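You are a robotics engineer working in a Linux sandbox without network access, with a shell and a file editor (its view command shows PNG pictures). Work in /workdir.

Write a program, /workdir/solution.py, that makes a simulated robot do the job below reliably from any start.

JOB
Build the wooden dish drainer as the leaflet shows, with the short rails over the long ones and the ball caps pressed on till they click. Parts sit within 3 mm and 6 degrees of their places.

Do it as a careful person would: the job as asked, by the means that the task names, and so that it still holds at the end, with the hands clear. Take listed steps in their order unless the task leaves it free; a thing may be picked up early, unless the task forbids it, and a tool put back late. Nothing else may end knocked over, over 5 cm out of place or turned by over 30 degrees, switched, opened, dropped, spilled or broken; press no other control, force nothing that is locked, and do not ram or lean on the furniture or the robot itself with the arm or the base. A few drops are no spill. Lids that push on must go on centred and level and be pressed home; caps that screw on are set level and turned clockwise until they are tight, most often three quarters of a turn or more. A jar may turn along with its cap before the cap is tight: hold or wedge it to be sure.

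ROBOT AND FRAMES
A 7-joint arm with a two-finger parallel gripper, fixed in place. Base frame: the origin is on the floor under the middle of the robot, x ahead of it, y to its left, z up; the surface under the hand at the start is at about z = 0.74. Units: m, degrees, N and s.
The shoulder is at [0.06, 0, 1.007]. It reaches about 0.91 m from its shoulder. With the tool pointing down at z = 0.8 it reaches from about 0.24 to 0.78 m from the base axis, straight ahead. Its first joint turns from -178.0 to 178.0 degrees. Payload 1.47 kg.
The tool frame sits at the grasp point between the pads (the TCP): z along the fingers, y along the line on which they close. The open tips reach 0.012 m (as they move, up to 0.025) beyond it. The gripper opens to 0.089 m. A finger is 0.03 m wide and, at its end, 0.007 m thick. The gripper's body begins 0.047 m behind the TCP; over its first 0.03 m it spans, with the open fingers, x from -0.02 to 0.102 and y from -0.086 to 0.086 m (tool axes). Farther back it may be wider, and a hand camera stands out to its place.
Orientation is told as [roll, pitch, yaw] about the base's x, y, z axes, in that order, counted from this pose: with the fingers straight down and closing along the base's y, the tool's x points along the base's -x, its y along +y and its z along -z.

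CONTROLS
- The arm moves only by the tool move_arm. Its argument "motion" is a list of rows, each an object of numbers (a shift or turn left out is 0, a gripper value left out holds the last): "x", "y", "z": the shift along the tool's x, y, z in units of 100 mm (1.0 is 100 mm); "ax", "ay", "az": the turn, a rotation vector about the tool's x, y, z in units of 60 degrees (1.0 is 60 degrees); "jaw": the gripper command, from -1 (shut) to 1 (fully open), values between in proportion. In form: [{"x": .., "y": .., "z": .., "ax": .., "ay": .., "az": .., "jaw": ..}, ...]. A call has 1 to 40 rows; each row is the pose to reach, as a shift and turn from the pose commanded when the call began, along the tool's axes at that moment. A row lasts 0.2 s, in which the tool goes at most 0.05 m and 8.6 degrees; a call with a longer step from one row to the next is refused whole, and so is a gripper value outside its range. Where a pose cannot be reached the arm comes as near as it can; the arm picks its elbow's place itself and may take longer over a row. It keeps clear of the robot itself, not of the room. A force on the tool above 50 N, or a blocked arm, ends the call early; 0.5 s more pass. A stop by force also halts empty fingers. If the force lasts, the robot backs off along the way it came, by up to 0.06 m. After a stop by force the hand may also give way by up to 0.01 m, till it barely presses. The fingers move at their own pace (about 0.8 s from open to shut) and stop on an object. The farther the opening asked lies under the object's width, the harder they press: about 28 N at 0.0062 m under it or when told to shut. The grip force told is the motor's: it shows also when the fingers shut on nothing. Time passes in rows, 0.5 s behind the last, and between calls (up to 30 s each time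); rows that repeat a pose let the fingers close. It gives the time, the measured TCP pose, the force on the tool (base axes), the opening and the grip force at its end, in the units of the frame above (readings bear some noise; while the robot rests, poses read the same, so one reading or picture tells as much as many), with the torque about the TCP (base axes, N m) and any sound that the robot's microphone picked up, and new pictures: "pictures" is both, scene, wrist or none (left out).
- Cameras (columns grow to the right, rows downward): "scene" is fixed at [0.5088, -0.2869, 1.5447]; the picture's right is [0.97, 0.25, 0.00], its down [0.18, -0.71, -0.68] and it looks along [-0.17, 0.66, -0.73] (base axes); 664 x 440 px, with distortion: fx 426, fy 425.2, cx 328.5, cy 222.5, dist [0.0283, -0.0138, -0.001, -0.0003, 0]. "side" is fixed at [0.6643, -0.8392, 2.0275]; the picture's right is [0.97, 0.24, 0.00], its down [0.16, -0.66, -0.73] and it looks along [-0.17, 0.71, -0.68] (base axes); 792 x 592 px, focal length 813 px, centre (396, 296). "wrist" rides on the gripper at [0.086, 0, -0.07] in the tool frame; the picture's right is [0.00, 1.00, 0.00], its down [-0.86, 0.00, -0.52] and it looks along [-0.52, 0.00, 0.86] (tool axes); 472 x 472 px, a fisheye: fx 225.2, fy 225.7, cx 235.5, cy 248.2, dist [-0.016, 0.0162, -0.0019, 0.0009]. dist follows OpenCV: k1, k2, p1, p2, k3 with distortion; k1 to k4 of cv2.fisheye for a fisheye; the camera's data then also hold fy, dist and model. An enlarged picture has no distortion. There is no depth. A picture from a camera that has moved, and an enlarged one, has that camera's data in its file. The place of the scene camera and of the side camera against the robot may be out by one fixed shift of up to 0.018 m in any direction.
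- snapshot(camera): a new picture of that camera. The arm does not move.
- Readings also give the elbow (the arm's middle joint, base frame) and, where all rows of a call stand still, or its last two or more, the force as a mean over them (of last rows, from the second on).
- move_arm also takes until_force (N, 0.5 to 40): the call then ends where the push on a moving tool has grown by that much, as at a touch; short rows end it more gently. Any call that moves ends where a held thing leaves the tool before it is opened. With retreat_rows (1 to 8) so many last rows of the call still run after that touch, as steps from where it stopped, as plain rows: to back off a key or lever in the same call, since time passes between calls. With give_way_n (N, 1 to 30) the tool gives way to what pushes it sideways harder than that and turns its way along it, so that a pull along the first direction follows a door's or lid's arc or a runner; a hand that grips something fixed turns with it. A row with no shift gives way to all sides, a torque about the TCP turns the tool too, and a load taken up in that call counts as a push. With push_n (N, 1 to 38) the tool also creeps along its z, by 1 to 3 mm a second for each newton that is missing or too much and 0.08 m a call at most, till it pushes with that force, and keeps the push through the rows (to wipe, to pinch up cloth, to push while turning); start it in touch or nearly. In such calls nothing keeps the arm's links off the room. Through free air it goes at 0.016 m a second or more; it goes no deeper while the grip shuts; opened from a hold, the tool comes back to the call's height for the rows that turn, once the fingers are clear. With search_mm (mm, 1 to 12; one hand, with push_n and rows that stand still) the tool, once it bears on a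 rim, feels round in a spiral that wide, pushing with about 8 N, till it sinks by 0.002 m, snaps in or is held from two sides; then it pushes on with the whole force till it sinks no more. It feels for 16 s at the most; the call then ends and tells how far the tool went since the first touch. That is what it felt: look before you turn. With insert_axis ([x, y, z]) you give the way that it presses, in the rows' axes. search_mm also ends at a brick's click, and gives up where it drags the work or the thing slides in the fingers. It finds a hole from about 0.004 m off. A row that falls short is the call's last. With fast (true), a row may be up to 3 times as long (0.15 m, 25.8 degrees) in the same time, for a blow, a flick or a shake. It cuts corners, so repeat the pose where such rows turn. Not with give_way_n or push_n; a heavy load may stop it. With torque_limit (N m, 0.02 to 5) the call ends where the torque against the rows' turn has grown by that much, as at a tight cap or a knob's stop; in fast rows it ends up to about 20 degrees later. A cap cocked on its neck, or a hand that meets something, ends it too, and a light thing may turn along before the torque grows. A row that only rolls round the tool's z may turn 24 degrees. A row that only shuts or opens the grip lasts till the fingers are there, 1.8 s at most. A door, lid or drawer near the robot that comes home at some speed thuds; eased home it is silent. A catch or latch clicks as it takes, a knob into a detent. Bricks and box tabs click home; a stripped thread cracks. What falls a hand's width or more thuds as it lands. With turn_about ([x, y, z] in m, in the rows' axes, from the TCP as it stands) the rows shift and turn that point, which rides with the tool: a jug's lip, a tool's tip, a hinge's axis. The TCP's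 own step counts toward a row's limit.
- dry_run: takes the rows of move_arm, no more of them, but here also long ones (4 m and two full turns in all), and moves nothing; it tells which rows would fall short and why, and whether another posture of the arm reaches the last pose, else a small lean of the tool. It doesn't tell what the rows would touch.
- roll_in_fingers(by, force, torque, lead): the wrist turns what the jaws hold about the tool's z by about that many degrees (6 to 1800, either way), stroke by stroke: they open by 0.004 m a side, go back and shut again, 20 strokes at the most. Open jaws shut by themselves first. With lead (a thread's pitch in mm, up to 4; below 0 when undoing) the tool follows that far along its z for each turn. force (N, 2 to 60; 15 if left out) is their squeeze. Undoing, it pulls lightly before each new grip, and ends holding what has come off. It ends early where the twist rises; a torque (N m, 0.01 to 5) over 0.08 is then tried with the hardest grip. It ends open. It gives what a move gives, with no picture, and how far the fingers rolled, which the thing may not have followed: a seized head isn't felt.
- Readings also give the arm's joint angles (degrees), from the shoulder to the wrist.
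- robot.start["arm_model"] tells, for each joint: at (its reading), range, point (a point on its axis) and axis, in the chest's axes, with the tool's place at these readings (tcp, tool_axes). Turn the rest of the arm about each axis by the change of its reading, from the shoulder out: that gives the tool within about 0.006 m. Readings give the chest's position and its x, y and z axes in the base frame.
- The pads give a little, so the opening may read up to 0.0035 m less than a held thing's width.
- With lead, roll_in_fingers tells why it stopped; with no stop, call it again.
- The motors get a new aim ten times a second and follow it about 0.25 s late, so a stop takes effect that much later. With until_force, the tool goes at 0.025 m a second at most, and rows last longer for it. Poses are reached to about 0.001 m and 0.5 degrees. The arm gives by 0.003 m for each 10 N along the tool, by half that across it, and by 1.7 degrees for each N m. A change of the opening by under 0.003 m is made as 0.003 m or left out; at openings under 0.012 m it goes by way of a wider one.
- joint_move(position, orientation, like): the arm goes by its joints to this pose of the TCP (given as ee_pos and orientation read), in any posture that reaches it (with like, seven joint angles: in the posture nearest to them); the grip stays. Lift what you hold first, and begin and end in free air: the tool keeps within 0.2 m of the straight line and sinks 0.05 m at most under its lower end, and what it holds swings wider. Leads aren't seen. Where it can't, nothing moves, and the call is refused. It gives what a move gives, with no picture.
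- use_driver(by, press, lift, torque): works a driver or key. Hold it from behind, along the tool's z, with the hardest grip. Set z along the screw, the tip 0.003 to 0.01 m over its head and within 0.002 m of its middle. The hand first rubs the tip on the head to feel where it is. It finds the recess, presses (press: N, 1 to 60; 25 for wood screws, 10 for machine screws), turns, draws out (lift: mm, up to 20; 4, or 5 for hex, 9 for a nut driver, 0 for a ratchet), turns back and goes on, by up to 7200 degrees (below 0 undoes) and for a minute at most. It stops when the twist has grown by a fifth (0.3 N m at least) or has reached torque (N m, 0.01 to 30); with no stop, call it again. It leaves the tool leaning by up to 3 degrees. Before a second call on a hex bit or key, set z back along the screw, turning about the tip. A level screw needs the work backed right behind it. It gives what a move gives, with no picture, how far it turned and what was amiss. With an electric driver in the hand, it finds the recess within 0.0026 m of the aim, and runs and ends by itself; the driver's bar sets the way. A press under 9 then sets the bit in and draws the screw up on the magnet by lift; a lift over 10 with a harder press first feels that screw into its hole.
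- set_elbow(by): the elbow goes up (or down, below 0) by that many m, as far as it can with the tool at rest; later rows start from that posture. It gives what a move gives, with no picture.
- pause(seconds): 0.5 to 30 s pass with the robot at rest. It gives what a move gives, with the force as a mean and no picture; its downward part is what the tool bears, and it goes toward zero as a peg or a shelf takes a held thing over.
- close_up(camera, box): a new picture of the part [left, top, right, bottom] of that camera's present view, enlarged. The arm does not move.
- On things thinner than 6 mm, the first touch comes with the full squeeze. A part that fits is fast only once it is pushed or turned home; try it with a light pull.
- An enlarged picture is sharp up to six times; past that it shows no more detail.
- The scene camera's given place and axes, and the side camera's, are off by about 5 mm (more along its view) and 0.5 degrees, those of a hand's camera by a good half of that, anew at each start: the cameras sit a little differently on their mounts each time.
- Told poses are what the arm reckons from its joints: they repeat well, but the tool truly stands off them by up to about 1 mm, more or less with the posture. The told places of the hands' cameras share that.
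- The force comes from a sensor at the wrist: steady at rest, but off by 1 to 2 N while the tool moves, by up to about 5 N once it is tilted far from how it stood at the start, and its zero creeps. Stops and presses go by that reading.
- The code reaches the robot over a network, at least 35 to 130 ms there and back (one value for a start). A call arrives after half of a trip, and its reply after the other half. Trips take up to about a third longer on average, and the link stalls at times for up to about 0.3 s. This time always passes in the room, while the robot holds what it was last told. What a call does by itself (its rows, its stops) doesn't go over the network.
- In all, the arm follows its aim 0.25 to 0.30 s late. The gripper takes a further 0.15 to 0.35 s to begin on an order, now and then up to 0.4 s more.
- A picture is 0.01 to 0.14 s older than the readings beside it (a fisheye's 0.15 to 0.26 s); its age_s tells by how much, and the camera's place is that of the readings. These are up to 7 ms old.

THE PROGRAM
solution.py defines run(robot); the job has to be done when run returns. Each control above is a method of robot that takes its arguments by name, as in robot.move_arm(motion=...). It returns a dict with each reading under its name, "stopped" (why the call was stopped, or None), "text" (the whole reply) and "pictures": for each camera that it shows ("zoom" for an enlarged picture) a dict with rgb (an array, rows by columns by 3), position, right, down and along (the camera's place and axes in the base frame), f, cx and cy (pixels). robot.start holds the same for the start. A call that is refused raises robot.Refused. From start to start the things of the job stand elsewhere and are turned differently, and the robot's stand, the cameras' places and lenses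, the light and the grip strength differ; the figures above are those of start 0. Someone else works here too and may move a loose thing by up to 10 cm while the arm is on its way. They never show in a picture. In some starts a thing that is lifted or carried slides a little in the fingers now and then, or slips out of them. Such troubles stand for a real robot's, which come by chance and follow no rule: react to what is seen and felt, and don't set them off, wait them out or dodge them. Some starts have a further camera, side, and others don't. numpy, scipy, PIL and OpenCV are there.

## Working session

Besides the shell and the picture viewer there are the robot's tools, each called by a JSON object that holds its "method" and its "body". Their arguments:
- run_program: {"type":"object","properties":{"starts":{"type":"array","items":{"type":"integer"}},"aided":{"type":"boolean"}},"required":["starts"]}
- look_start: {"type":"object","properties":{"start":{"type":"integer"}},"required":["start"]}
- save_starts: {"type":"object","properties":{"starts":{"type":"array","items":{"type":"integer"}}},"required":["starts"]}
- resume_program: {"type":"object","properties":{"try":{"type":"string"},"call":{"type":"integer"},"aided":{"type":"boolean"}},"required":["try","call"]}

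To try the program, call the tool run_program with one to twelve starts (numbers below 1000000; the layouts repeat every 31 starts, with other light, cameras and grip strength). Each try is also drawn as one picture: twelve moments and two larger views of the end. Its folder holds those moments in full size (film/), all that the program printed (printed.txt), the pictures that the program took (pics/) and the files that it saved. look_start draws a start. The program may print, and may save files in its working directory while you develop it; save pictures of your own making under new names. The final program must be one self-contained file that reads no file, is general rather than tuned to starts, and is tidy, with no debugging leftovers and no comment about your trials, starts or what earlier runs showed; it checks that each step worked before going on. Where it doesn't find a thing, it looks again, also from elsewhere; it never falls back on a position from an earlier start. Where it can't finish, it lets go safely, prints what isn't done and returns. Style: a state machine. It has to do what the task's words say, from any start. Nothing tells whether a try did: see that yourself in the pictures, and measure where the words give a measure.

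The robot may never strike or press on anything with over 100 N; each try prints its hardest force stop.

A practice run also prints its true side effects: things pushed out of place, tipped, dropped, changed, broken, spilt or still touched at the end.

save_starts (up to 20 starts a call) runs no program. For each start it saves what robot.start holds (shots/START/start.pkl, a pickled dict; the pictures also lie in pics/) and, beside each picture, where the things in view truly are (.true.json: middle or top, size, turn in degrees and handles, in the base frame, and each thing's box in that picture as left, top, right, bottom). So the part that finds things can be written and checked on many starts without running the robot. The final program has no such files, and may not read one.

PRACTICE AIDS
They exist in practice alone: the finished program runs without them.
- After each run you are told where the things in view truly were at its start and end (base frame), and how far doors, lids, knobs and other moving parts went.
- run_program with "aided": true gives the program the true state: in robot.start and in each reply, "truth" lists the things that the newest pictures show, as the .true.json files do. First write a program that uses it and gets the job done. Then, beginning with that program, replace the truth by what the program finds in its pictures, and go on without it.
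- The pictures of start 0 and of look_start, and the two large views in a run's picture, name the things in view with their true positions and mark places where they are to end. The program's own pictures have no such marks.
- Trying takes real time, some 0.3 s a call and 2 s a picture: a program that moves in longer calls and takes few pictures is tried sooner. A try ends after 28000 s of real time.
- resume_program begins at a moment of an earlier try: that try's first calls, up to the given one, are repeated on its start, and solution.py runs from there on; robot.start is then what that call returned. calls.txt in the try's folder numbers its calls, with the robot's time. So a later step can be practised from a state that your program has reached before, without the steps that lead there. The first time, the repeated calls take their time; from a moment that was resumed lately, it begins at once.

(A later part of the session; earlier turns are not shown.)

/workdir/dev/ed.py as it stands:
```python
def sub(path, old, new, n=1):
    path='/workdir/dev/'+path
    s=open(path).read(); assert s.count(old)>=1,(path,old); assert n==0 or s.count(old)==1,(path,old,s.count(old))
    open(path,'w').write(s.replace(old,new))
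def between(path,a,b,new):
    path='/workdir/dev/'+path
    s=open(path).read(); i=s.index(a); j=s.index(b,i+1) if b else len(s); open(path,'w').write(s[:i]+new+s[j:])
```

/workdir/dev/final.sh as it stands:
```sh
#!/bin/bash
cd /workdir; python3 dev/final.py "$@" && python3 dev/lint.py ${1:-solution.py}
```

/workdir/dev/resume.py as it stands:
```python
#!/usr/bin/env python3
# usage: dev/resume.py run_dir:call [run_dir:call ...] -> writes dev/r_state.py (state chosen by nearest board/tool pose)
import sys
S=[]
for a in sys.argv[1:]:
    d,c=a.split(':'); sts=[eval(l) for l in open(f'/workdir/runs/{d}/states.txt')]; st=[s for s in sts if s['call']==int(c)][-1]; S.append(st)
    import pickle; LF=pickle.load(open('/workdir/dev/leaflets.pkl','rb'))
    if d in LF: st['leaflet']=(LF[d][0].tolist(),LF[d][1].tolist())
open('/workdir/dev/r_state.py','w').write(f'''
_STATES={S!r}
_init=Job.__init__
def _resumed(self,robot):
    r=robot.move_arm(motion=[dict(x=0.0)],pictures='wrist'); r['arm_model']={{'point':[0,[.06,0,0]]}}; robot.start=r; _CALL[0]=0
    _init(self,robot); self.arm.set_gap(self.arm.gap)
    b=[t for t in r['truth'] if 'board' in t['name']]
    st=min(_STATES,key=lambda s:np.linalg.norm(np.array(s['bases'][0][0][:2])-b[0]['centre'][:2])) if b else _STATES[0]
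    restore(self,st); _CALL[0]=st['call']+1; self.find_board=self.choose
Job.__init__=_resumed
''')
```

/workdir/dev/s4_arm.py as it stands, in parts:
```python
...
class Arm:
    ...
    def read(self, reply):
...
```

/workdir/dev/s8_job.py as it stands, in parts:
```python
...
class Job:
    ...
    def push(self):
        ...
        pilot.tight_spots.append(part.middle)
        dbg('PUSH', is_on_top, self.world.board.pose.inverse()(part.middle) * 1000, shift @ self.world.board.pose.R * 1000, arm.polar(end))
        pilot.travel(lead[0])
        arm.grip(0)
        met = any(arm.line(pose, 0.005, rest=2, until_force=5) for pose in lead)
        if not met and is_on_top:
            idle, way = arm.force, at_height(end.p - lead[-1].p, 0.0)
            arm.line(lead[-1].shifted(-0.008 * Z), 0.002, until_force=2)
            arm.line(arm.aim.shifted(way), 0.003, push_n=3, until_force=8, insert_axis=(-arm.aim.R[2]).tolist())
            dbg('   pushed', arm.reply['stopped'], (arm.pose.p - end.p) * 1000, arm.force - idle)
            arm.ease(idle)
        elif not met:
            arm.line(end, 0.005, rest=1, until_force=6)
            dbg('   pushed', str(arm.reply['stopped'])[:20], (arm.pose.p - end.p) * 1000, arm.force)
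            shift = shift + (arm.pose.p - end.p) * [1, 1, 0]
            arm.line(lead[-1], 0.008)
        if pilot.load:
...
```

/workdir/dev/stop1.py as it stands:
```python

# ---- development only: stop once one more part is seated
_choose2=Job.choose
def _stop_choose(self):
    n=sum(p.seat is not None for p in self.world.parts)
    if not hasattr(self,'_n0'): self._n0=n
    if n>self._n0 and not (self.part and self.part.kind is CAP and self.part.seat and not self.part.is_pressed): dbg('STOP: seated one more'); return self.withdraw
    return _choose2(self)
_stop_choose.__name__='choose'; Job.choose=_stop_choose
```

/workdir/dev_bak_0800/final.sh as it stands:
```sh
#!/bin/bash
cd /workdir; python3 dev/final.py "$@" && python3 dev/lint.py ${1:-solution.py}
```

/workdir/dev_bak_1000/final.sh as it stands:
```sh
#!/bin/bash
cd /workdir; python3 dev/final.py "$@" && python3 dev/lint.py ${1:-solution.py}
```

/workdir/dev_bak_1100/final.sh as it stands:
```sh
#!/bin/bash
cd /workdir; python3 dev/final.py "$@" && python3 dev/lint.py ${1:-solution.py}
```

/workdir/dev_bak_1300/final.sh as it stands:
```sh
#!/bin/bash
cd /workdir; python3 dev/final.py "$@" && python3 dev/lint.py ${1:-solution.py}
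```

```bash
cd /workdir && cut -c1-260 runs/054_start140/debug.txt | grep -v "^ball\|^socket\|^final" | head -80
```

```text
== choose None 990.4 [-24.4  14.8  -3.5 112.5  -7.7  52.1 -91.8]
   state at call 476 seated 9
== approach post 990.4 [-24.4  14.8  -3.5 112.5  -7.7  52.1 -91.8]
== push post 990.4 [-24.4  14.8  -3.5 112.5  -7.7  52.1 -91.8]
PUSH True [344.1   21.35  -2.03] [67.42 18.84  0.  ] [-37.95   0.59   0.8    0.91   0.61  24.64]
   pushed stopped in row 4: the force on the tool changed by as much as was asked; the commanded pose now lies on the row's line, as far along as the tool got [-31.77  64.92  -0.32] [-0.21  0.13 -0.5 ]
== study post 1004.1 [-22.5  23.3 -13.1 113.8   8.7  44.4 -27.8]
measure Rod [(0.62, np.float64(0.71)), (0.43, np.float64(0.7)), (0.41, np.float64(0.38)), (0.36, np.float64(0.43))]
study post [ 0.4997 -0.346   0.7621] [0.21 1.12 0.77 0.24 1.29 0.  ] 319 0.7121
   pic 1 tilt 89.8 TRUE-est [-0.5 -1.5 -0.2] tilt 90 yaw 179.0
== choose post 1015.3 [ 12.3  35.1 -33.1  97.3 -10.1  68.6 123.7]
   state at call 492 seated 9
== approach post 1015.3 [ 12.3  35.1 -33.1  97.3 -10.1  68.6 123.7]
== push post 1015.3 [ 12.3  35.1 -33.1  97.3 -10.1  68.6 123.7]
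PUSH True [349.3   22.73  -1.76] [45.    0.52  0.  ] [-38.08   0.56   0.8    0.17   0.   -72.  ]
   pushed stopped in row 4: the force on the tool changed by as much as was asked; the commanded pose now lies on the row's line, as far along as the tool got [ 1.83 39.06 -0.7 ] [-0.95 -0.82  1.34]
== study post 1037.8 [-24.8  24.2 -10.6 111.7   6.6  44.8  71. ]
measure Rod [(0.71, np.float64(0.67)), (0.69, np.float64(0.67)), (0.52, np.float64(0.41)), (0.52, np.float64(0.68))]
study post [ 0.5009 -0.3517  0.7616] [ 0.42  1.11  0.37  0.38 -0.28  0.  ] 381 0.6708
   pic 2 tilt 89.4 TRUE-est [-0.7 -0.8 -0.2] tilt 90 yaw 179.0
== choose post 1046.2 [ 10.2  13.7 -25.2 123.3 -34.4  53.2 118.6]
   state at call 509 seated 9
== approach post 1046.2 [ 10.2  13.7 -25.2 123.3 -34.4  53.2 118.6]
== push post 1046.2 [ 10.2  13.7 -25.2 123.3 -34.4  53.2 118.6]
PUSH True [354.98  24.15  -1.84] [67.42 18.83  0.  ] [-38.73   0.6    0.8    3.37   2.15  26.15]
   pushed stopped in row 8: the force on the tool changed by as much as was asked; the commanded pose now lies on the row's line, as far along as the tool got [-26.6   52.4   -0.26] [-0.13 -0.24  0.78]
== study post 1069.7 [-33.3  26.7  -4.3 107.3   7.   48.3 -29.3]
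measure Rod [(0.62, np.float64(0.55)), (0.5, np.float64(0.43)), (0.48, np.float64(0.37)), (0.48, np.float64(0.36))]
study post [ 0.5064 -0.3614  0.7619] [ 1.18 -0.31  0.79 -0.17 -0.03  0.  ] 262 0.5527
   pic 3 tilt 89.8 TRUE-est [-1.1 -1.1 -0. ] tilt 90 yaw 179.0
== choose post 1080.4 [-17.5  11.1 -24.4 117.9  23.8  51.8  85.9]
   state at call 525 seated 9
== approach post 1080.4 [-17.5  11.1 -24.4 117.9  23.8  51.8  85.9]
shift 101.9882 [-30.81   0.53   0.79 -37.01  -6.2  124.65] 0.014
approach post [ 0.5053 -0.3601  0.7619] [-1.15  1.3   0.    0.    0.    0.17] 176 0.6667
   pic 4 tilt 89.8 TRUE-est [ 0.  -2.4 -0. ] tilt 90 yaw 179.0
== pick post 1099.9 [-12.5  25.8  -6.  112.5 -44.9  54.1 -80.8]
down None [-0.2434 -0.3395 -0.1164] [ 0.   0.3 -0.9]
shut 0.0088 [-0.13  0.36 -0.78]
== set_down post 1106.8 [-12.4  25.3  -6.  112.9 -44.8  54.3 -80.8]
rest stopped in row 8: th [-0.03 -0.8   1.59] [-0.6  0.3  0. ]
== study post 1123.2 [  8.8  51.4 -44.6  75.2  -8.6 100.5 126.9]
measure Rod [(0.6, np.float64(0.67)), (0.38, np.float64(0.36)), (0.34, np.float64(0.34)), (0.34, np.float64(0.34))]
study post [ 0.4408 -0.2969  0.7674] [-0.2  -0.91  0.15 -0.06 -1.35  0.  ] 548 0.665
   pic 5 tilt 0.3 TRUE-est [-0.9 -0.9 -0.9] tilt 0 yaw -143.0
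== choose post 1137.9 [ 11.4   3.8 -20.2 131.4 -42.6  43.8 104.3]
   state at call 551 seated 9
== approach post 1137.9 [ 11.4   3.8 -20.2 131.4 -42.6  43.8 104.3]
hold -3.9413 [-37.95   0.48   0.83   0.    -0.    -7.05] 0.038
approach post [ 0.4415 -0.2971  0.7674] [ 0.55 -0.05  0.    0.    0.    0.  ] 190 0.709
   pic 6 tilt 0.0 TRUE-est [-1.5 -0.9 -0.9] tilt 0 yaw -143.0
== pick post 1149.8 [-10.5   7.4 -28.3 119.8   4.3  53.7   4. ]
down None [-0.1869 -0.3555 -0.3536] [-0.3  0.  -0.9]
shut 0.0196 [-0.23 -0.06 -0.5 ]
== carry post 1158.3 [-11.5  12.4 -27.2 122.9   7.8  46.2   1.5]
goal [-13.74   0.33   0.81  -0.01  -0.1   -3.  ]
== align post 1162.6 [  0.6 -14.7 -15.1 154.8  -5.7  39.6   7.3]
board [-0.6697  0.634   0.    ] -0.0798 111 0.7872
stayed post [ 0.382  -0.0784  0.7834] [ 0.09 -0.38  0.45  0.57 -0.21  0.  ] 82 0.4505
   pic 7 tilt 0.8 TRUE-est [-0.1 -0.   0.1] tilt 0 yaw -115.0
SLID post [ 0.3819 -0.0784  0.7832] [-0.17 -1.28  0.66 -0.39 -0.03 -0.01] 133 0.7389
   pic 8 tilt 0.4 TRUE-est [-0.1 -0.8  0.3] tilt 0 yaw -115.0
== insert post 1165.4 [  0.7 -14.5 -15.4 155.1  -5.2  38.9   6.7]
in stopped in row 9: th [ 0.1212  0.0443 -0.0894] [0.26 0.36 0.39]
== release post 1169.7 [  1.3  -8.4 -16.1 156.7  -3.4  31.3   5.3]
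board [-0.5821 -0.1218  0.    ] 0.1296 122 0.8905
seated post 0.74
== choose post 1174.0 [ -0.1 -21.1 -14.1 151.8  -5.9  48.7   7.6]
STOP: seated one more
== withdraw post 1174.0 [ -0.1 -21.1 -14.1 151.8  -5.9  48.7   7.6]
== report post 1177.4 [ -1.2 -42.4  -8.4 136.1  -7.9  68.1   7.3]
TRUEEND 15 [(314.6, 'long rail', [-307.1, -35.6, -58.0], 0), (259.8, 'short rail', [-251.2, -31.9, -58.0], 0), (205.8, 'long rail', [-195.3, -29.3, -58.0], 0)] [(200.5, 'cutlery pot', [197.9, -29.3, 12.5], 0)]
cpu 45.0053 calls 572
```

```bash
cd /workdir && sed -n 428,445p runs/050_start140/debug.txt | cut -c1-200; python3 - <<'E'
exec(open('dev/ed.py').read())
sub('s8_job.py','push_n=3, until_force=8,','push_n=3, until_force=16,')
E
python3 dev/resume.py 050_start140:475 && dev/build.sh dev/dbg.py dev/r_state.py dev/stop1.py
```

```text
   pic 45 tilt 89.9 TRUE-est [-0.2 -1.7  0. ] tilt 90 yaw 179.0
== choose post 989.4 [-24.4  14.8  -3.5 112.5  -7.7  52.1 -91.8]
   state at call 475 seated 9
== approach post 989.4 [-24.4  14.8  -3.5 112.5  -7.7  52.1 -91.8]
== push post 989.4 [-24.4  14.8  -3.5 112.5  -7.7  52.1 -91.8]
PUSH True [ 0.4992 -0.2943  0.762 ] [ -1.25 -69.99   0.  ] [ -33.83    0.53    0.8     0.14    2.2  -138.2 ]
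   !! call 481 move_arm stopped in row 23: the force on the tool passed its limit at 50 N (the readings are from after the stop); the commanded pose is now the measured one None
   pushed stopped in row 23: the force on the tool passed its limit at 50 N (the readings are from after the stop); the commanded pose is now the measured one [-0.93  6.43 -0.71] [-0.25  0.63  1.2 ]
== study post 1023.2 [-10.5  34.6 -33.7 101.   22.9  53.6 118.1]
measure Rod [(0.51, np.float64(0.78)), (0.47, np.float64(0.78)), (0.47, np.float64(0.78)), (0.45, np.float64(0.78))]
study post [ 0.4975 -0.373   0.7619] [-0.56  0.08  0.58 -0.36 -2.4   0.  ] 394 0.7817
   pic 46 tilt 89.9 TRUE-est [-0.4 -1.5 -0. ] tilt 90 yaw 178.0
== choose post 1035.6 [-20.4  11.4 -13.9 118.2  11.   44.2 137.6]
   state at call 494 seated 9
== approach post 1035.6 [-20.4  11.4 -13.9 118.2  11.   44.2 137.6]
shift 99.9474 [-39.33   0.57   0.79 -20.85   2.66 -51.06] 0.025
approach post [ 0.4977 -0.3732  0.7619] [ 0.19 -0.2   0.    0.    0.    0.01] 123 0.8311
   pic 47 tilt 89.9 TRUE-est [-0.6 -1.3 -0. ] tilt 90 yaw 178.0
2497 solution.py
```

{"method": "resume_program", "body": {"try": "050_start140", "call": 475, "aided": true}}

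```text
start 140: the program ran to its end; ended at 1176 s after 80 calls; force stops 0; side effects: none; picture: runs/055_start140/film.png
truly, at the start (base frame, m): drilled drainer board middle [0.488, 0.05, 0.752], turned -92.0 degrees; plate peg middle [0.41, -0.195, 0.807], turned -90.0 degrees; plate peg middle [0.41, -0.265, 0.807], turned -90.0 degrees; plate peg middle [0.41, -0.335, 0.807], turned -90.0 degrees; plate peg middle [0.47, -0.195, 0.807], turned -90.0 degrees; plate peg middle [0.47, -0.265, 0.807], turned -90.0 degrees; plate peg middle [0.47, -0.335, 0.807], turned -90.0 degrees; corner post middle [0.55, -0.178, 0.8], turned -90.0 degrees; corner post middle [0.55, -0.236, 0.8], turned -90.0 degrees; corner post middle [0.55, -0.294, 0.8], turned -90.0 degrees; corner post middle [0.55, -0.352, 0.8], turned -90.0 degrees; long rail middle [0.465, 0.49, 0.767], turned 2.0 degrees; short rail middle [0.467, 0.434, 0.767], turned 2.0 degrees; long rail middle [0.468, 0.378, 0.767], turned 2.0 degrees; short rail middle [0.47, 0.322, 0.767], turned 2.0 degrees; cutlery pot middle [0.347, -0.276, 0.807], turned 13.0 degrees
truly, at the end (base frame, m): drilled drainer board middle [0.488, 0.05, 0.752], turned -92.0 degrees; plate peg middle [0.529, 0.093, 0.801], turned 1.0 degrees; plate peg middle [0.45, 0.139, 0.801], turned -92.0 degrees; plate peg middle [0.448, 0.051, 0.801], turned 159.0 degrees; plate peg middle [0.53, 0.137, 0.801], turned 119.0 degrees; plate peg middle [0.528, 0.049, 0.801], turned -2.0 degrees; plate peg middle [0.449, 0.095, 0.801], turned 112.0 degrees; corner post middle [0.594, 0.179, 0.794], turned 113.0 degrees; corner post middle [0.586, -0.085, 0.794], turned -17.0 degrees; corner post middle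 [0.39, 0.185, 0.794], turned 88.0 degrees; corner post middle [0.382, -0.079, 0.794], turned 149.0 degrees; long rail middle [0.465, 0.49, 0.767], turned 2.0 degrees; short rail middle [0.467, 0.434, 0.767], turned 2.0 degrees; long rail middle [0.468, 0.378, 0.767], turned 2.0 degrees; short rail middle [0.47, 0.322, 0.767], turned 2.0 degrees; cutlery pot middle [0.347, -0.276, 0.807], turned 13.0 degrees
Not done: 2 x long rail, 2 x short rail, 4 x ball cap, 1 x cutlery pot still to be fitted ().
```

```bash
cd /workdir && cut -c1-260 runs/055_start140/debug.txt | grep -E "PUSH|pushed|^study|shift|hold|seated|SETB" | head -40
```

```text
   state at call 476 seated 9
PUSH True [344.1   21.35  -2.03] [67.42 18.84  0.  ] [-37.95   0.59   0.8    0.91   0.61  24.64]
   pushed None [-0.6734  0.0234 -0.3205] [-0.7   2.21  4.01]
study post [ 0.5108 -0.3802  0.7616] [ 0.21  0.44  0.24  0.18 -0.38  0.  ] 400 0.6494
   state at call 493 seated 9
shift 167.797 [-39.83   0.58   0.78   1.53 -17.6  126.45] 0.025
study post [ 0.4527 -0.1809  0.7775] [-0.73 -0.28 -0.38 -0.09  0.59  0.  ] 490 0.7335
   state at call 515 seated 9
shift 13.1874 [-29.86   0.44   0.8    9.83   3.62 -69.77] 0.038
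study post [ 0.3448 -0.3319  0.7518] [ 0.34 -0.03  1.3  -0.23 -0.81  0.  ] 458 0.5518
   state at call 536 seated 9
hold -12.7569 [-49.54   0.44   0.81   6.49   7.61 -40.46] 0.038
seated post 0.7683
STOP: seated one more
```

```bash
cd /workdir && dev/final.sh && cp solution.py final_v2.py && wc -l solution.py && grep -n "dbg\|print(" solution.py; head -30 solution.py; python3 -c "print([ (s, s%31) for s in range(200,215)])"
```

```text
2346 lines
2345 solution.py
2341:        print(f"Not done: {'; '.join(self.flaws)}." if self.flaws else "The dish drainer is built.")
"""Builds the wooden dish drainer in the leaflet's order: pegs, posts, long rails, short rails, ball caps, pot.

Everything is found with the wrist camera, by fitting the kit's shapes to edges in the pictures.
`Job`, at the end of the file, is the state machine:

    find_board -> survey -> choose -> ... -> choose -> inspect -> withdraw -> report

    fitting a part:        approach -> pick -> carry -> align -> insert or feel_in -> release (-> press_cap)
    a loose or lost part:  (hunt ->) study
    a part lying badly:    approach -> push, or approach -> pick -> set_down; then study
    after a setback:       recover; after too many, give_up -> withdraw -> report
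"""
from collections import namedtuple
from contextlib import suppress

import cv2
import numpy as np
from scipy import ndimage
from scipy.optimize import least_squares
from scipy.spatial.transform import Rotation

X, Y, Z = np.eye(3)


# ---------------------------------------------------------------- geometry

def unit(v):
    return v / (np.linalg.norm(v, axis=-1, keepdims=True) + 1e-12)


[(200, 14), (201, 15), (202, 16), (203, 17), (204, 18), (205, 19), (206, 20), (207, 21), (208, 22), (209, 23), (210, 24), (211, 25), (212, 26), (213, 27), (214, 28)]
```

{"method": "run_program", "body": {"starts": [217,220,223,226,229,232]}}

```text
start 217: the program ran to its end; ended at 1072 s after 576 calls; force stops 0; side effects: none; picture: runs/056_start217/film.png
truly, at the start (base frame, m): drilled drainer board middle [0.341, 0.489, 0.752], turned -40.0 degrees; plate peg middle [0.463, 0.258, 0.807], turned -45.0 degrees; plate peg middle [0.513, 0.208, 0.807], turned -45.0 degrees; plate peg middle [0.562, 0.159, 0.807], turned -45.0 degrees; plate peg middle [0.506, 0.3, 0.807], turned -45.0 degrees; plate peg middle [0.555, 0.251, 0.807], turned -45.0 degrees; plate peg middle [0.605, 0.201, 0.807], turned -45.0 degrees; corner post middle [0.55, 0.369, 0.8], turned -45.0 degrees; corner post middle [0.591, 0.328, 0.8], turned -45.0 degrees; corner post middle [0.632, 0.287, 0.8], turned -45.0 degrees; corner post middle [0.673, 0.246, 0.8], turned -45.0 degrees; long rail middle [-0.01, 0.739, 0.767], turned 59.0 degrees; short rail middle [0.038, 0.71, 0.767], turned 59.0 degrees; long rail middle [0.086, 0.681, 0.767], turned 59.0 degrees; short rail middle [0.134, 0.652, 0.767], turned 59.0 degrees; cutlery pot middle [0.482, 0.121, 0.807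], turned 156.0 degrees
truly, at the end (base frame, m): drilled drainer board middle [0.341, 0.489, 0.752], turned -40.0 degrees; plate peg middle [0.333, 0.548, 0.801], turned 35.0 degrees; plate peg middle [0.248, 0.515, 0.801], turned -10.0 degrees; plate peg middle [0.315, 0.458, 0.801], turned 50.0 degrees; plate peg middle [0.3, 0.576, 0.801], turned -10.0 degrees; plate peg middle [0.367, 0.52, 0.801], turned 35.0 degrees; plate peg middle [0.282, 0.487, 0.801], turned 50.0 degrees; corner post middle [0.306, 0.652, 0.794], turned 50.0 degrees; corner post middle [0.508, 0.482, 0.794], turned 80.0 degrees; corner post middle [0.175, 0.496, 0.794], turned 140.0 degrees; corner post middle [0.376, 0.326, 0.794], turned -10.0 degrees; long rail middle [0.276, 0.412, 0.815], turned 140.0 degrees; short rail middle [0.442, 0.403, 0.825], turned 50.0 degrees; long rail middle [0.407, 0.567, 0.815], turned 140.0 degrees; short rail middle [0.241, 0.574, 0.825], turned 50.0 degrees; cutlery pot middle [0.396, 0.442, 0.801], turned -80.0 degrees
The dish drainer is built.

start 220: the program ran to its end; ended at 2008 s after 846 calls; force stops 0; side effects: none; picture: runs/056_start220/film.png
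truly, at the start (base frame, m): drilled drainer board middle [0.47, 0.407, 0.752], turned -35.0 degrees; plate peg middle [0.605, 0.187, 0.807], turned -45.0 degrees; plate peg middle [0.654, 0.138, 0.807], turned -45.0 degrees; plate peg middle [0.704, 0.088, 0.807], turned -45.0 degrees; plate peg middle [0.647, 0.23, 0.807], turned -45.0 degrees; plate peg middle [0.697, 0.18, 0.807], turned -45.0 degrees; plate peg middle [0.746, 0.131, 0.807], turned -45.0 degrees; corner post middle [0.692, 0.298, 0.8], turned -45.0 degrees; corner post middle [0.733, 0.257, 0.8], turned -45.0 degrees; corner post middle [0.774, 0.216, 0.8], turned -45.0 degrees; corner post middle [0.815, 0.175, 0.8], turned -45.0 degrees; long rail middle [0.148, 0.663, 0.767], turned 39.0 degrees; short rail middle [0.184, 0.62, 0.767], turned 39.0 degrees; long rail middle [0.219, 0.576, 0.767], turned 39.0 degrees; short rail middle [0.254, 0.532, 0.767], turned 39.0 degrees; cutlery pot middle [0.633, 0.032, 0.807], turned -45.0 degrees
truly, at the end (base frame, m): drilled drainer board middle [0.47, 0.407, 0.752], turned -35.0 degrees; plate peg middle [0.457, 0.462, 0.801], turned 67.0 degrees; plate peg middle [0.375, 0.425, 0.801], turned -1.0 degrees; plate peg middle [0.447, 0.374, 0.801], turned -80.0 degrees; plate peg middle [0.421, 0.49, 0.801], turned -4.0 degrees; plate peg middle [0.493, 0.44, 0.801], turned -65.0 degrees; plate peg middle [0.411, 0.399, 0.801], turned -80.0 degrees; corner post middle [0.42, 0.566, 0.794], turned 55.0 degrees; corner post middle [0.636, 0.415, 0.794], turned -5.0 degrees; corner post middle [0.303, 0.399, 0.794], turned -61.0 degrees; corner post middle [0.519, 0.247, 0.794], turned 26.0 degrees; long rail middle [0.411, 0.324, 0.815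], turned 145.0 degrees; short rail middle [0.443, 0.474, 0.83], turned 19.0 degrees; long rail middle [0.528, 0.491, 0.815], turned 145.0 degrees; short rail middle [0.362, 0.483, 0.825], turned 55.0 degrees; cutlery pot middle [0.633, 0.032, 0.807], turned -45.0 degrees
Not done: 1 x short rail, 4 x ball cap, 1 x cutlery pot still to be fitted (a short rail is not where it was).

start 223: the program ran to its end; ended at 937 s after 496 calls; force stops 0; side effects: none; picture: runs/056_start223/film.png
truly, at the start (base frame, m): drilled drainer board middle [0.421, 0.444, 0.752], turned -43.0 degrees; plate peg middle [0.569, 0.223, 0.807], turned -45.0 degrees; plate peg middle [0.619, 0.173, 0.807], turned -45.0 degrees; plate peg middle [0.668, 0.124, 0.807], turned -45.0 degrees; plate peg middle [0.612, 0.265, 0.807], turned -45.0 degrees; plate peg middle [0.661, 0.216, 0.807], turned -45.0 degrees; plate peg middle [0.711, 0.166, 0.807], turned -45.0 degrees; corner post middle [0.656, 0.334, 0.8], turned -45.0 degrees; corner post middle [0.697, 0.293, 0.8], turned -45.0 degrees; corner post middle [0.738, 0.252, 0.8], turned -45.0 degrees; corner post middle [0.779, 0.211, 0.8], turned -45.0 degrees; long rail middle [0.122, 0.734, 0.767], turned 36.0 degrees; short rail middle [0.155, 0.689, 0.767], turned 36.0 degrees; long rail middle [0.188, 0.644, 0.767], turned 36.0 degrees; short rail middle [0.221, 0.598, 0.767], turned 36.0 degrees; cutlery pot middle [0.578, 0.08, 0.807], turned -171.0 degrees
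truly, at the end (base frame, m): drilled drainer board middle [0.421, 0.445, 0.752], turned -43.0 degrees; plate peg middle [0.416, 0.504, 0.801], turned 32.0 degrees; plate peg middle [0.33, 0.475, 0.801], turned 2.0 degrees; plate peg middle [0.394, 0.415, 0.801], turned 47.0 degrees; plate peg middle [0.384, 0.534, 0.801], turned -13.0 degrees; plate peg middle [0.449, 0.474, 0.801], turned 47.0 degrees; plate peg middle [0.362, 0.445, 0.801], turned 47.0 degrees; corner post middle [0.394, 0.609, 0.794], turned 48.0 degrees; corner post middle [0.588, 0.43, 0.794], turned 17.0 degrees; corner post middle [0.255, 0.46, 0.794], turned 17.0 degrees; corner post middle [0.449, 0.28, 0.794], turned -88.0 degrees; long rail middle [0.352, 0.37, 0.815], turned 137.0 degrees; short rail middle [0.519, 0.355, 0.825], turned 47.0 degrees; long rail middle [0.491, 0.52, 0.815], turned 137.0 degrees; short rail middle [0.325, 0.534, 0.825], turned 47.0 degrees; cutlery pot middle [0.474, 0.396, 0.801], turned 137.0 degrees
The dish drainer is built.

start 226: the program ran to its end; ended at 901 s after 490 calls; force stops 0; side effects: none; picture: runs/056_start226/film.png
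truly, at the start (base frame, m): drilled drainer board middle [0.32, 0.48, 0.752], turned -51.0 degrees; plate peg middle [0.499, 0.293, 0.807], turned -45.0 degrees; plate peg middle [0.548, 0.244, 0.807], turned -45.0 degrees; plate peg middle [0.598, 0.194, 0.807], turned -45.0 degrees; plate peg middle [0.541, 0.336, 0.807], turned -45.0 degrees; plate peg middle [0.59, 0.286, 0.807], turned -45.0 degrees; plate peg middle [0.64, 0.237, 0.807], turned -45.0 degrees; corner post middle [0.585, 0.404, 0.8], turned -45.0 degrees; corner post middle [0.626, 0.363, 0.8], turned -45.0 degrees; corner post middle [0.668, 0.322, 0.8], turned -45.0 degrees; corner post middle [0.709, 0.281, 0.8], turned -45.0 degrees; long rail middle [0.051, 0.762, 0.767], turned 42.0 degrees; short rail middle [0.088, 0.721, 0.767], turned 42.0 degrees; long rail middle [0.125, 0.679, 0.767], turned 42.0 degrees; short rail middle [0.162, 0.637, 0.767], turned 42.0 degrees; cutlery pot middle [0.528, 0.181, 0.807], turned 105.0 degrees
truly, at the end (base frame, m): drilled drainer board middle [0.32, 0.481, 0.752], turned -51.0 degrees; plate peg middle [0.295, 0.574, 0.801], turned -6.0 degrees; plate peg middle [0.351, 0.506, 0.801], turned -6.0 degrees; plate peg middle [0.261, 0.489, 0.801], turned 42.0 degrees; plate peg middle [0.323, 0.54, 0.801], turned 24.0 degrees; plate peg middle [0.233, 0.523, 0.801], turned -6.0 degrees; plate peg middle [0.289, 0.455, 0.801], turned 39.0 degrees; corner post middle [0.315, 0.647, 0.794], turned 55.0 degrees; corner post middle [0.483, 0.444, 0.794], turned 28.0 degrees; corner post middle [0.157, 0.518, 0.794], turned 39.0 degrees; corner post middle [0.325, 0.314, 0.794], turned 36.0 degrees; long rail middle [0.241, 0.416, 0.815],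 turned 129.0 degrees; short rail middle [0.403, 0.378, 0.825], turned -140.0 degrees; long rail middle [0.399, 0.546, 0.815], turned 130.0 degrees; short rail middle [0.236, 0.582, 0.825], turned 39.0 degrees; cutlery pot middle [0.366, 0.425, 0.801], turned -141.0 degrees
The dish drainer is built.

start 229: the program ran to its end; ended at 1106 s after 576 calls; force stops 0; side effects: none; picture: runs/056_start229/film.png
truly, at the start (base frame, m): drilled drainer board middle [0.443, 0.459, 0.752], turned -39.0 degrees; plate peg middle [0.569, 0.223, 0.807], turned -45.0 degrees; plate peg middle [0.619, 0.173, 0.807], turned -45.0 degrees; plate peg middle [0.668, 0.124, 0.807], turned -45.0 degrees; plate peg middle [0.612, 0.265, 0.807], turned -45.0 degrees; plate peg middle [0.661, 0.216, 0.807], turned -45.0 degrees; plate peg middle [0.711, 0.166, 0.807], turned -45.0 degrees; corner post middle [0.656, 0.334, 0.8], turned -45.0 degrees; corner post middle [0.697, 0.293, 0.8], turned -45.0 degrees; corner post middle [0.738, 0.252, 0.8], turned -45.0 degrees; corner post middle [0.779, 0.211, 0.8], turned -45.0 degrees; long rail middle [0.102, 0.681, 0.767], turned 49.0 degrees; short rail middle [0.144, 0.645, 0.767], turned 49.0 degrees; long rail middle [0.187, 0.608, 0.767], turned 49.0 degrees; short rail middle [0.229, 0.571, 0.767], turned 49.0 degrees; cutlery pot middle [0.566, 0.083, 0.807], turned 67.0 degrees
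truly, at the end (base frame, m): drilled drainer board middle [0.443, 0.459, 0.752], turned -39.0 degrees; plate peg middle [0.434, 0.518, 0.801], turned 36.0 degrees; plate peg middle [0.349, 0.483, 0.801], turned -53.0 degrees; plate peg middle [0.418, 0.428, 0.801], turned -69.0 degrees; plate peg middle [0.399, 0.545, 0.801], turned -24.0 degrees; plate peg middle [0.468, 0.49, 0.801], turned -67.0 degrees; plate peg middle [0.384, 0.455, 0.801], turned 51.0 degrees; corner post middle [0.404, 0.622, 0.794], turned 51.0 degrees; corner post middle [0.61, 0.457, 0.794], turned 21.0 degrees; corner post middle [0.276, 0.462, 0.794], turned 21.0 degrees; corner post middle [0.482, 0.297, 0.794], turned -84.0 degrees; long rail middle [0.38, 0.38, 0.815], turned 141.0 degrees; short rail middle [0.546, 0.377, 0.825], turned 51.0 degrees; long rail middle [0.507, 0.539, 0.815], turned -39.0 degrees; short rail middle [0.34, 0.542, 0.825], turned 51.0 degrees; cutlery pot middle [0.499, 0.414, 0.801], turned 13.0 degrees
The dish drainer is built.

start 232: the program ran to its end; ended at 1041 s after 555 calls; force stops 0; side effects: none; picture: runs/056_start232/film.png
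truly, at the start (base frame, m): drilled drainer board middle [0.394, 0.454, 0.752], turned -39.0 degrees; plate peg middle [0.534, 0.258, 0.807], turned -45.0 degrees; plate peg middle [0.583, 0.208, 0.807], turned -45.0 degrees; plate peg middle [0.633, 0.159, 0.807], turned -45.0 degrees; plate peg middle [0.576, 0.3, 0.807], turned -45.0 degrees; plate peg middle [0.626, 0.251, 0.807], turned -45.0 degrees; plate peg middle [0.675, 0.201, 0.807], turned -45.0 degrees; corner post middle [0.621, 0.369, 0.8], turned -45.0 degrees; corner post middle [0.662, 0.328, 0.8], turned -45.0 degrees; corner post middle [0.703, 0.287, 0.8], turned -45.0 degrees; corner post middle [0.744, 0.246, 0.8], turned -45.0 degrees; long rail middle [0.121, 0.735, 0.767], turned 46.0 degrees; short rail middle [0.161, 0.696, 0.767], turned 46.0 degrees; long rail middle [0.201, 0.657, 0.767], turned 46.0 degrees; short rail middle [0.242, 0.618, 0.767], turned 46.0 degrees; cutlery pot middle [0.551, 0.125, 0.807], turned -99.0 degrees
truly, at the end (base frame, m): drilled drainer board middle [0.395, 0.454, 0.752], turned -39.0 degrees; plate peg middle [0.386, 0.513, 0.801], turned 36.0 degrees; plate peg middle [0.301, 0.478, 0.801], turned -24.0 degrees; plate peg middle [0.369, 0.423, 0.801], turned -69.0 degrees; plate peg middle [0.351, 0.541, 0.801], turned -10.0 degrees; plate peg middle [0.42, 0.485, 0.801], turned 36.0 degrees; plate peg middle [0.335, 0.451, 0.801], turned 51.0 degrees; corner post middle [0.357, 0.617, 0.794], turned 51.0 degrees; corner post middle [0.562, 0.45, 0.794], turned 20.0 degrees; corner post middle [0.228, 0.459, 0.794], turned 51.0 degrees; corner post middle [0.433, 0.292, 0.794], turned -24.0 degrees; long rail middle [0.33, 0.376, 0.815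], turned 141.0 degrees; short rail middle [0.497, 0.371, 0.825], turned 50.0 degrees; long rail middle [0.459, 0.533, 0.815], turned 141.0 degrees; short rail middle [0.293, 0.537, 0.825], turned 51.0 degrees; cutlery pot middle [0.449, 0.408, 0.801], turned -154.0 degrees
The dish drainer is built.
```

View /workdir/runs/056_start220/film.png

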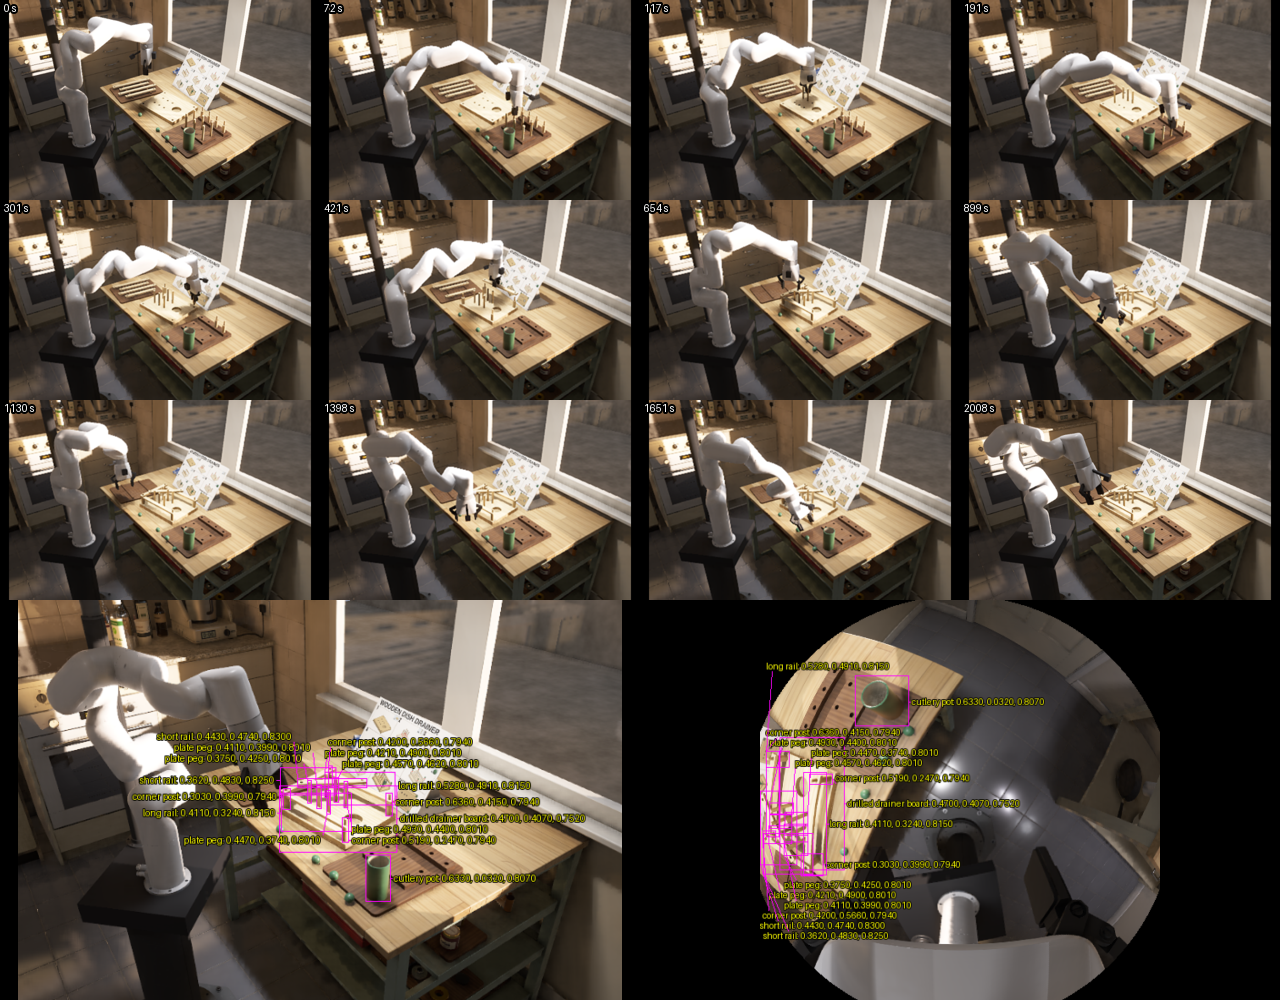

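```bash
cd /workdir; for d in runs/056_start*; do echo $d $(grep -c pause $d/calls.txt); done; grep -n pause runs/056_start220/calls.txt | head -40; ls runs/056_start220 runs/056_start220/film; cat dev/ends.py
```

```text
runs/056_start217 0
runs/056_start220 26
runs/056_start223 0
runs/056_start226 0
runs/056_start229 2
runs/056_start232 0
292:292 515.3 s pause
293:293 517.9 s pause
313:313 578.7 s pause
346:346 669.0 s pause
363:363 707.0 s pause
386:386 770.4 s pause
407:407 830.9 s pause
431:431 899.0 s pause
454:454 970.9 s pause
478:478 1033.8 s pause
500:500 1099.1 s pause
520:520 1158.5 s pause
543:543 1226.4 s pause
569:569 1294.0 s pause
593:593 1357.1 s pause
624:624 1440.4 s pause
640:640 1474.8 s pause
661:661 1532.8 s pause
684:684 1593.6 s pause
708:708 1650.8 s pause
729:729 1708.3 s pause
755:755 1772.6 s pause
775:775 1822.9 s pause
796:796 1878.4 s pause
822:822 1944.8 s pause
844:844 2003.1 s pause
runs/056_start220:
calls.txt
film
film.png
pics
printed.txt
solution.py

runs/056_start220/film:
00_0s.png
01_72s.png
02_117s.png
03_191s.png
04_301s.png
05_421s.png
06_654s.png
07_899s.png
08_1130s.png
09_1398s.png
10_1651s.png
11_2008s.png
import sys,glob,cv2,numpy as np
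ims=[]
for d in sys.argv[1:]:
    im=cv2.imread(d+'/film.png')[600:,760:1160].copy()
    f=sorted(glob.glob(d+'/film/*.png'))[-1]
    im=cv2.imread(f); im=cv2.resize(im,(600,int(600*im.shape[0]/im.shape[1])))
    im=cv2.copyMakeBorder(im,0,max(0,420-im.shape[0]),0,0,0)[:420]
    cv2.putText(im,d.split('_')[-1],(4,24),0,.8,(0,255,255),2); ims.append(im)
while len(ims)%3: ims.append(0*ims[0])
cv2.imwrite('/tmp/a.jpg',np.vstack([np.hstack(ims[i:i+3]) for i in range(0,len(ims),3)]))
```

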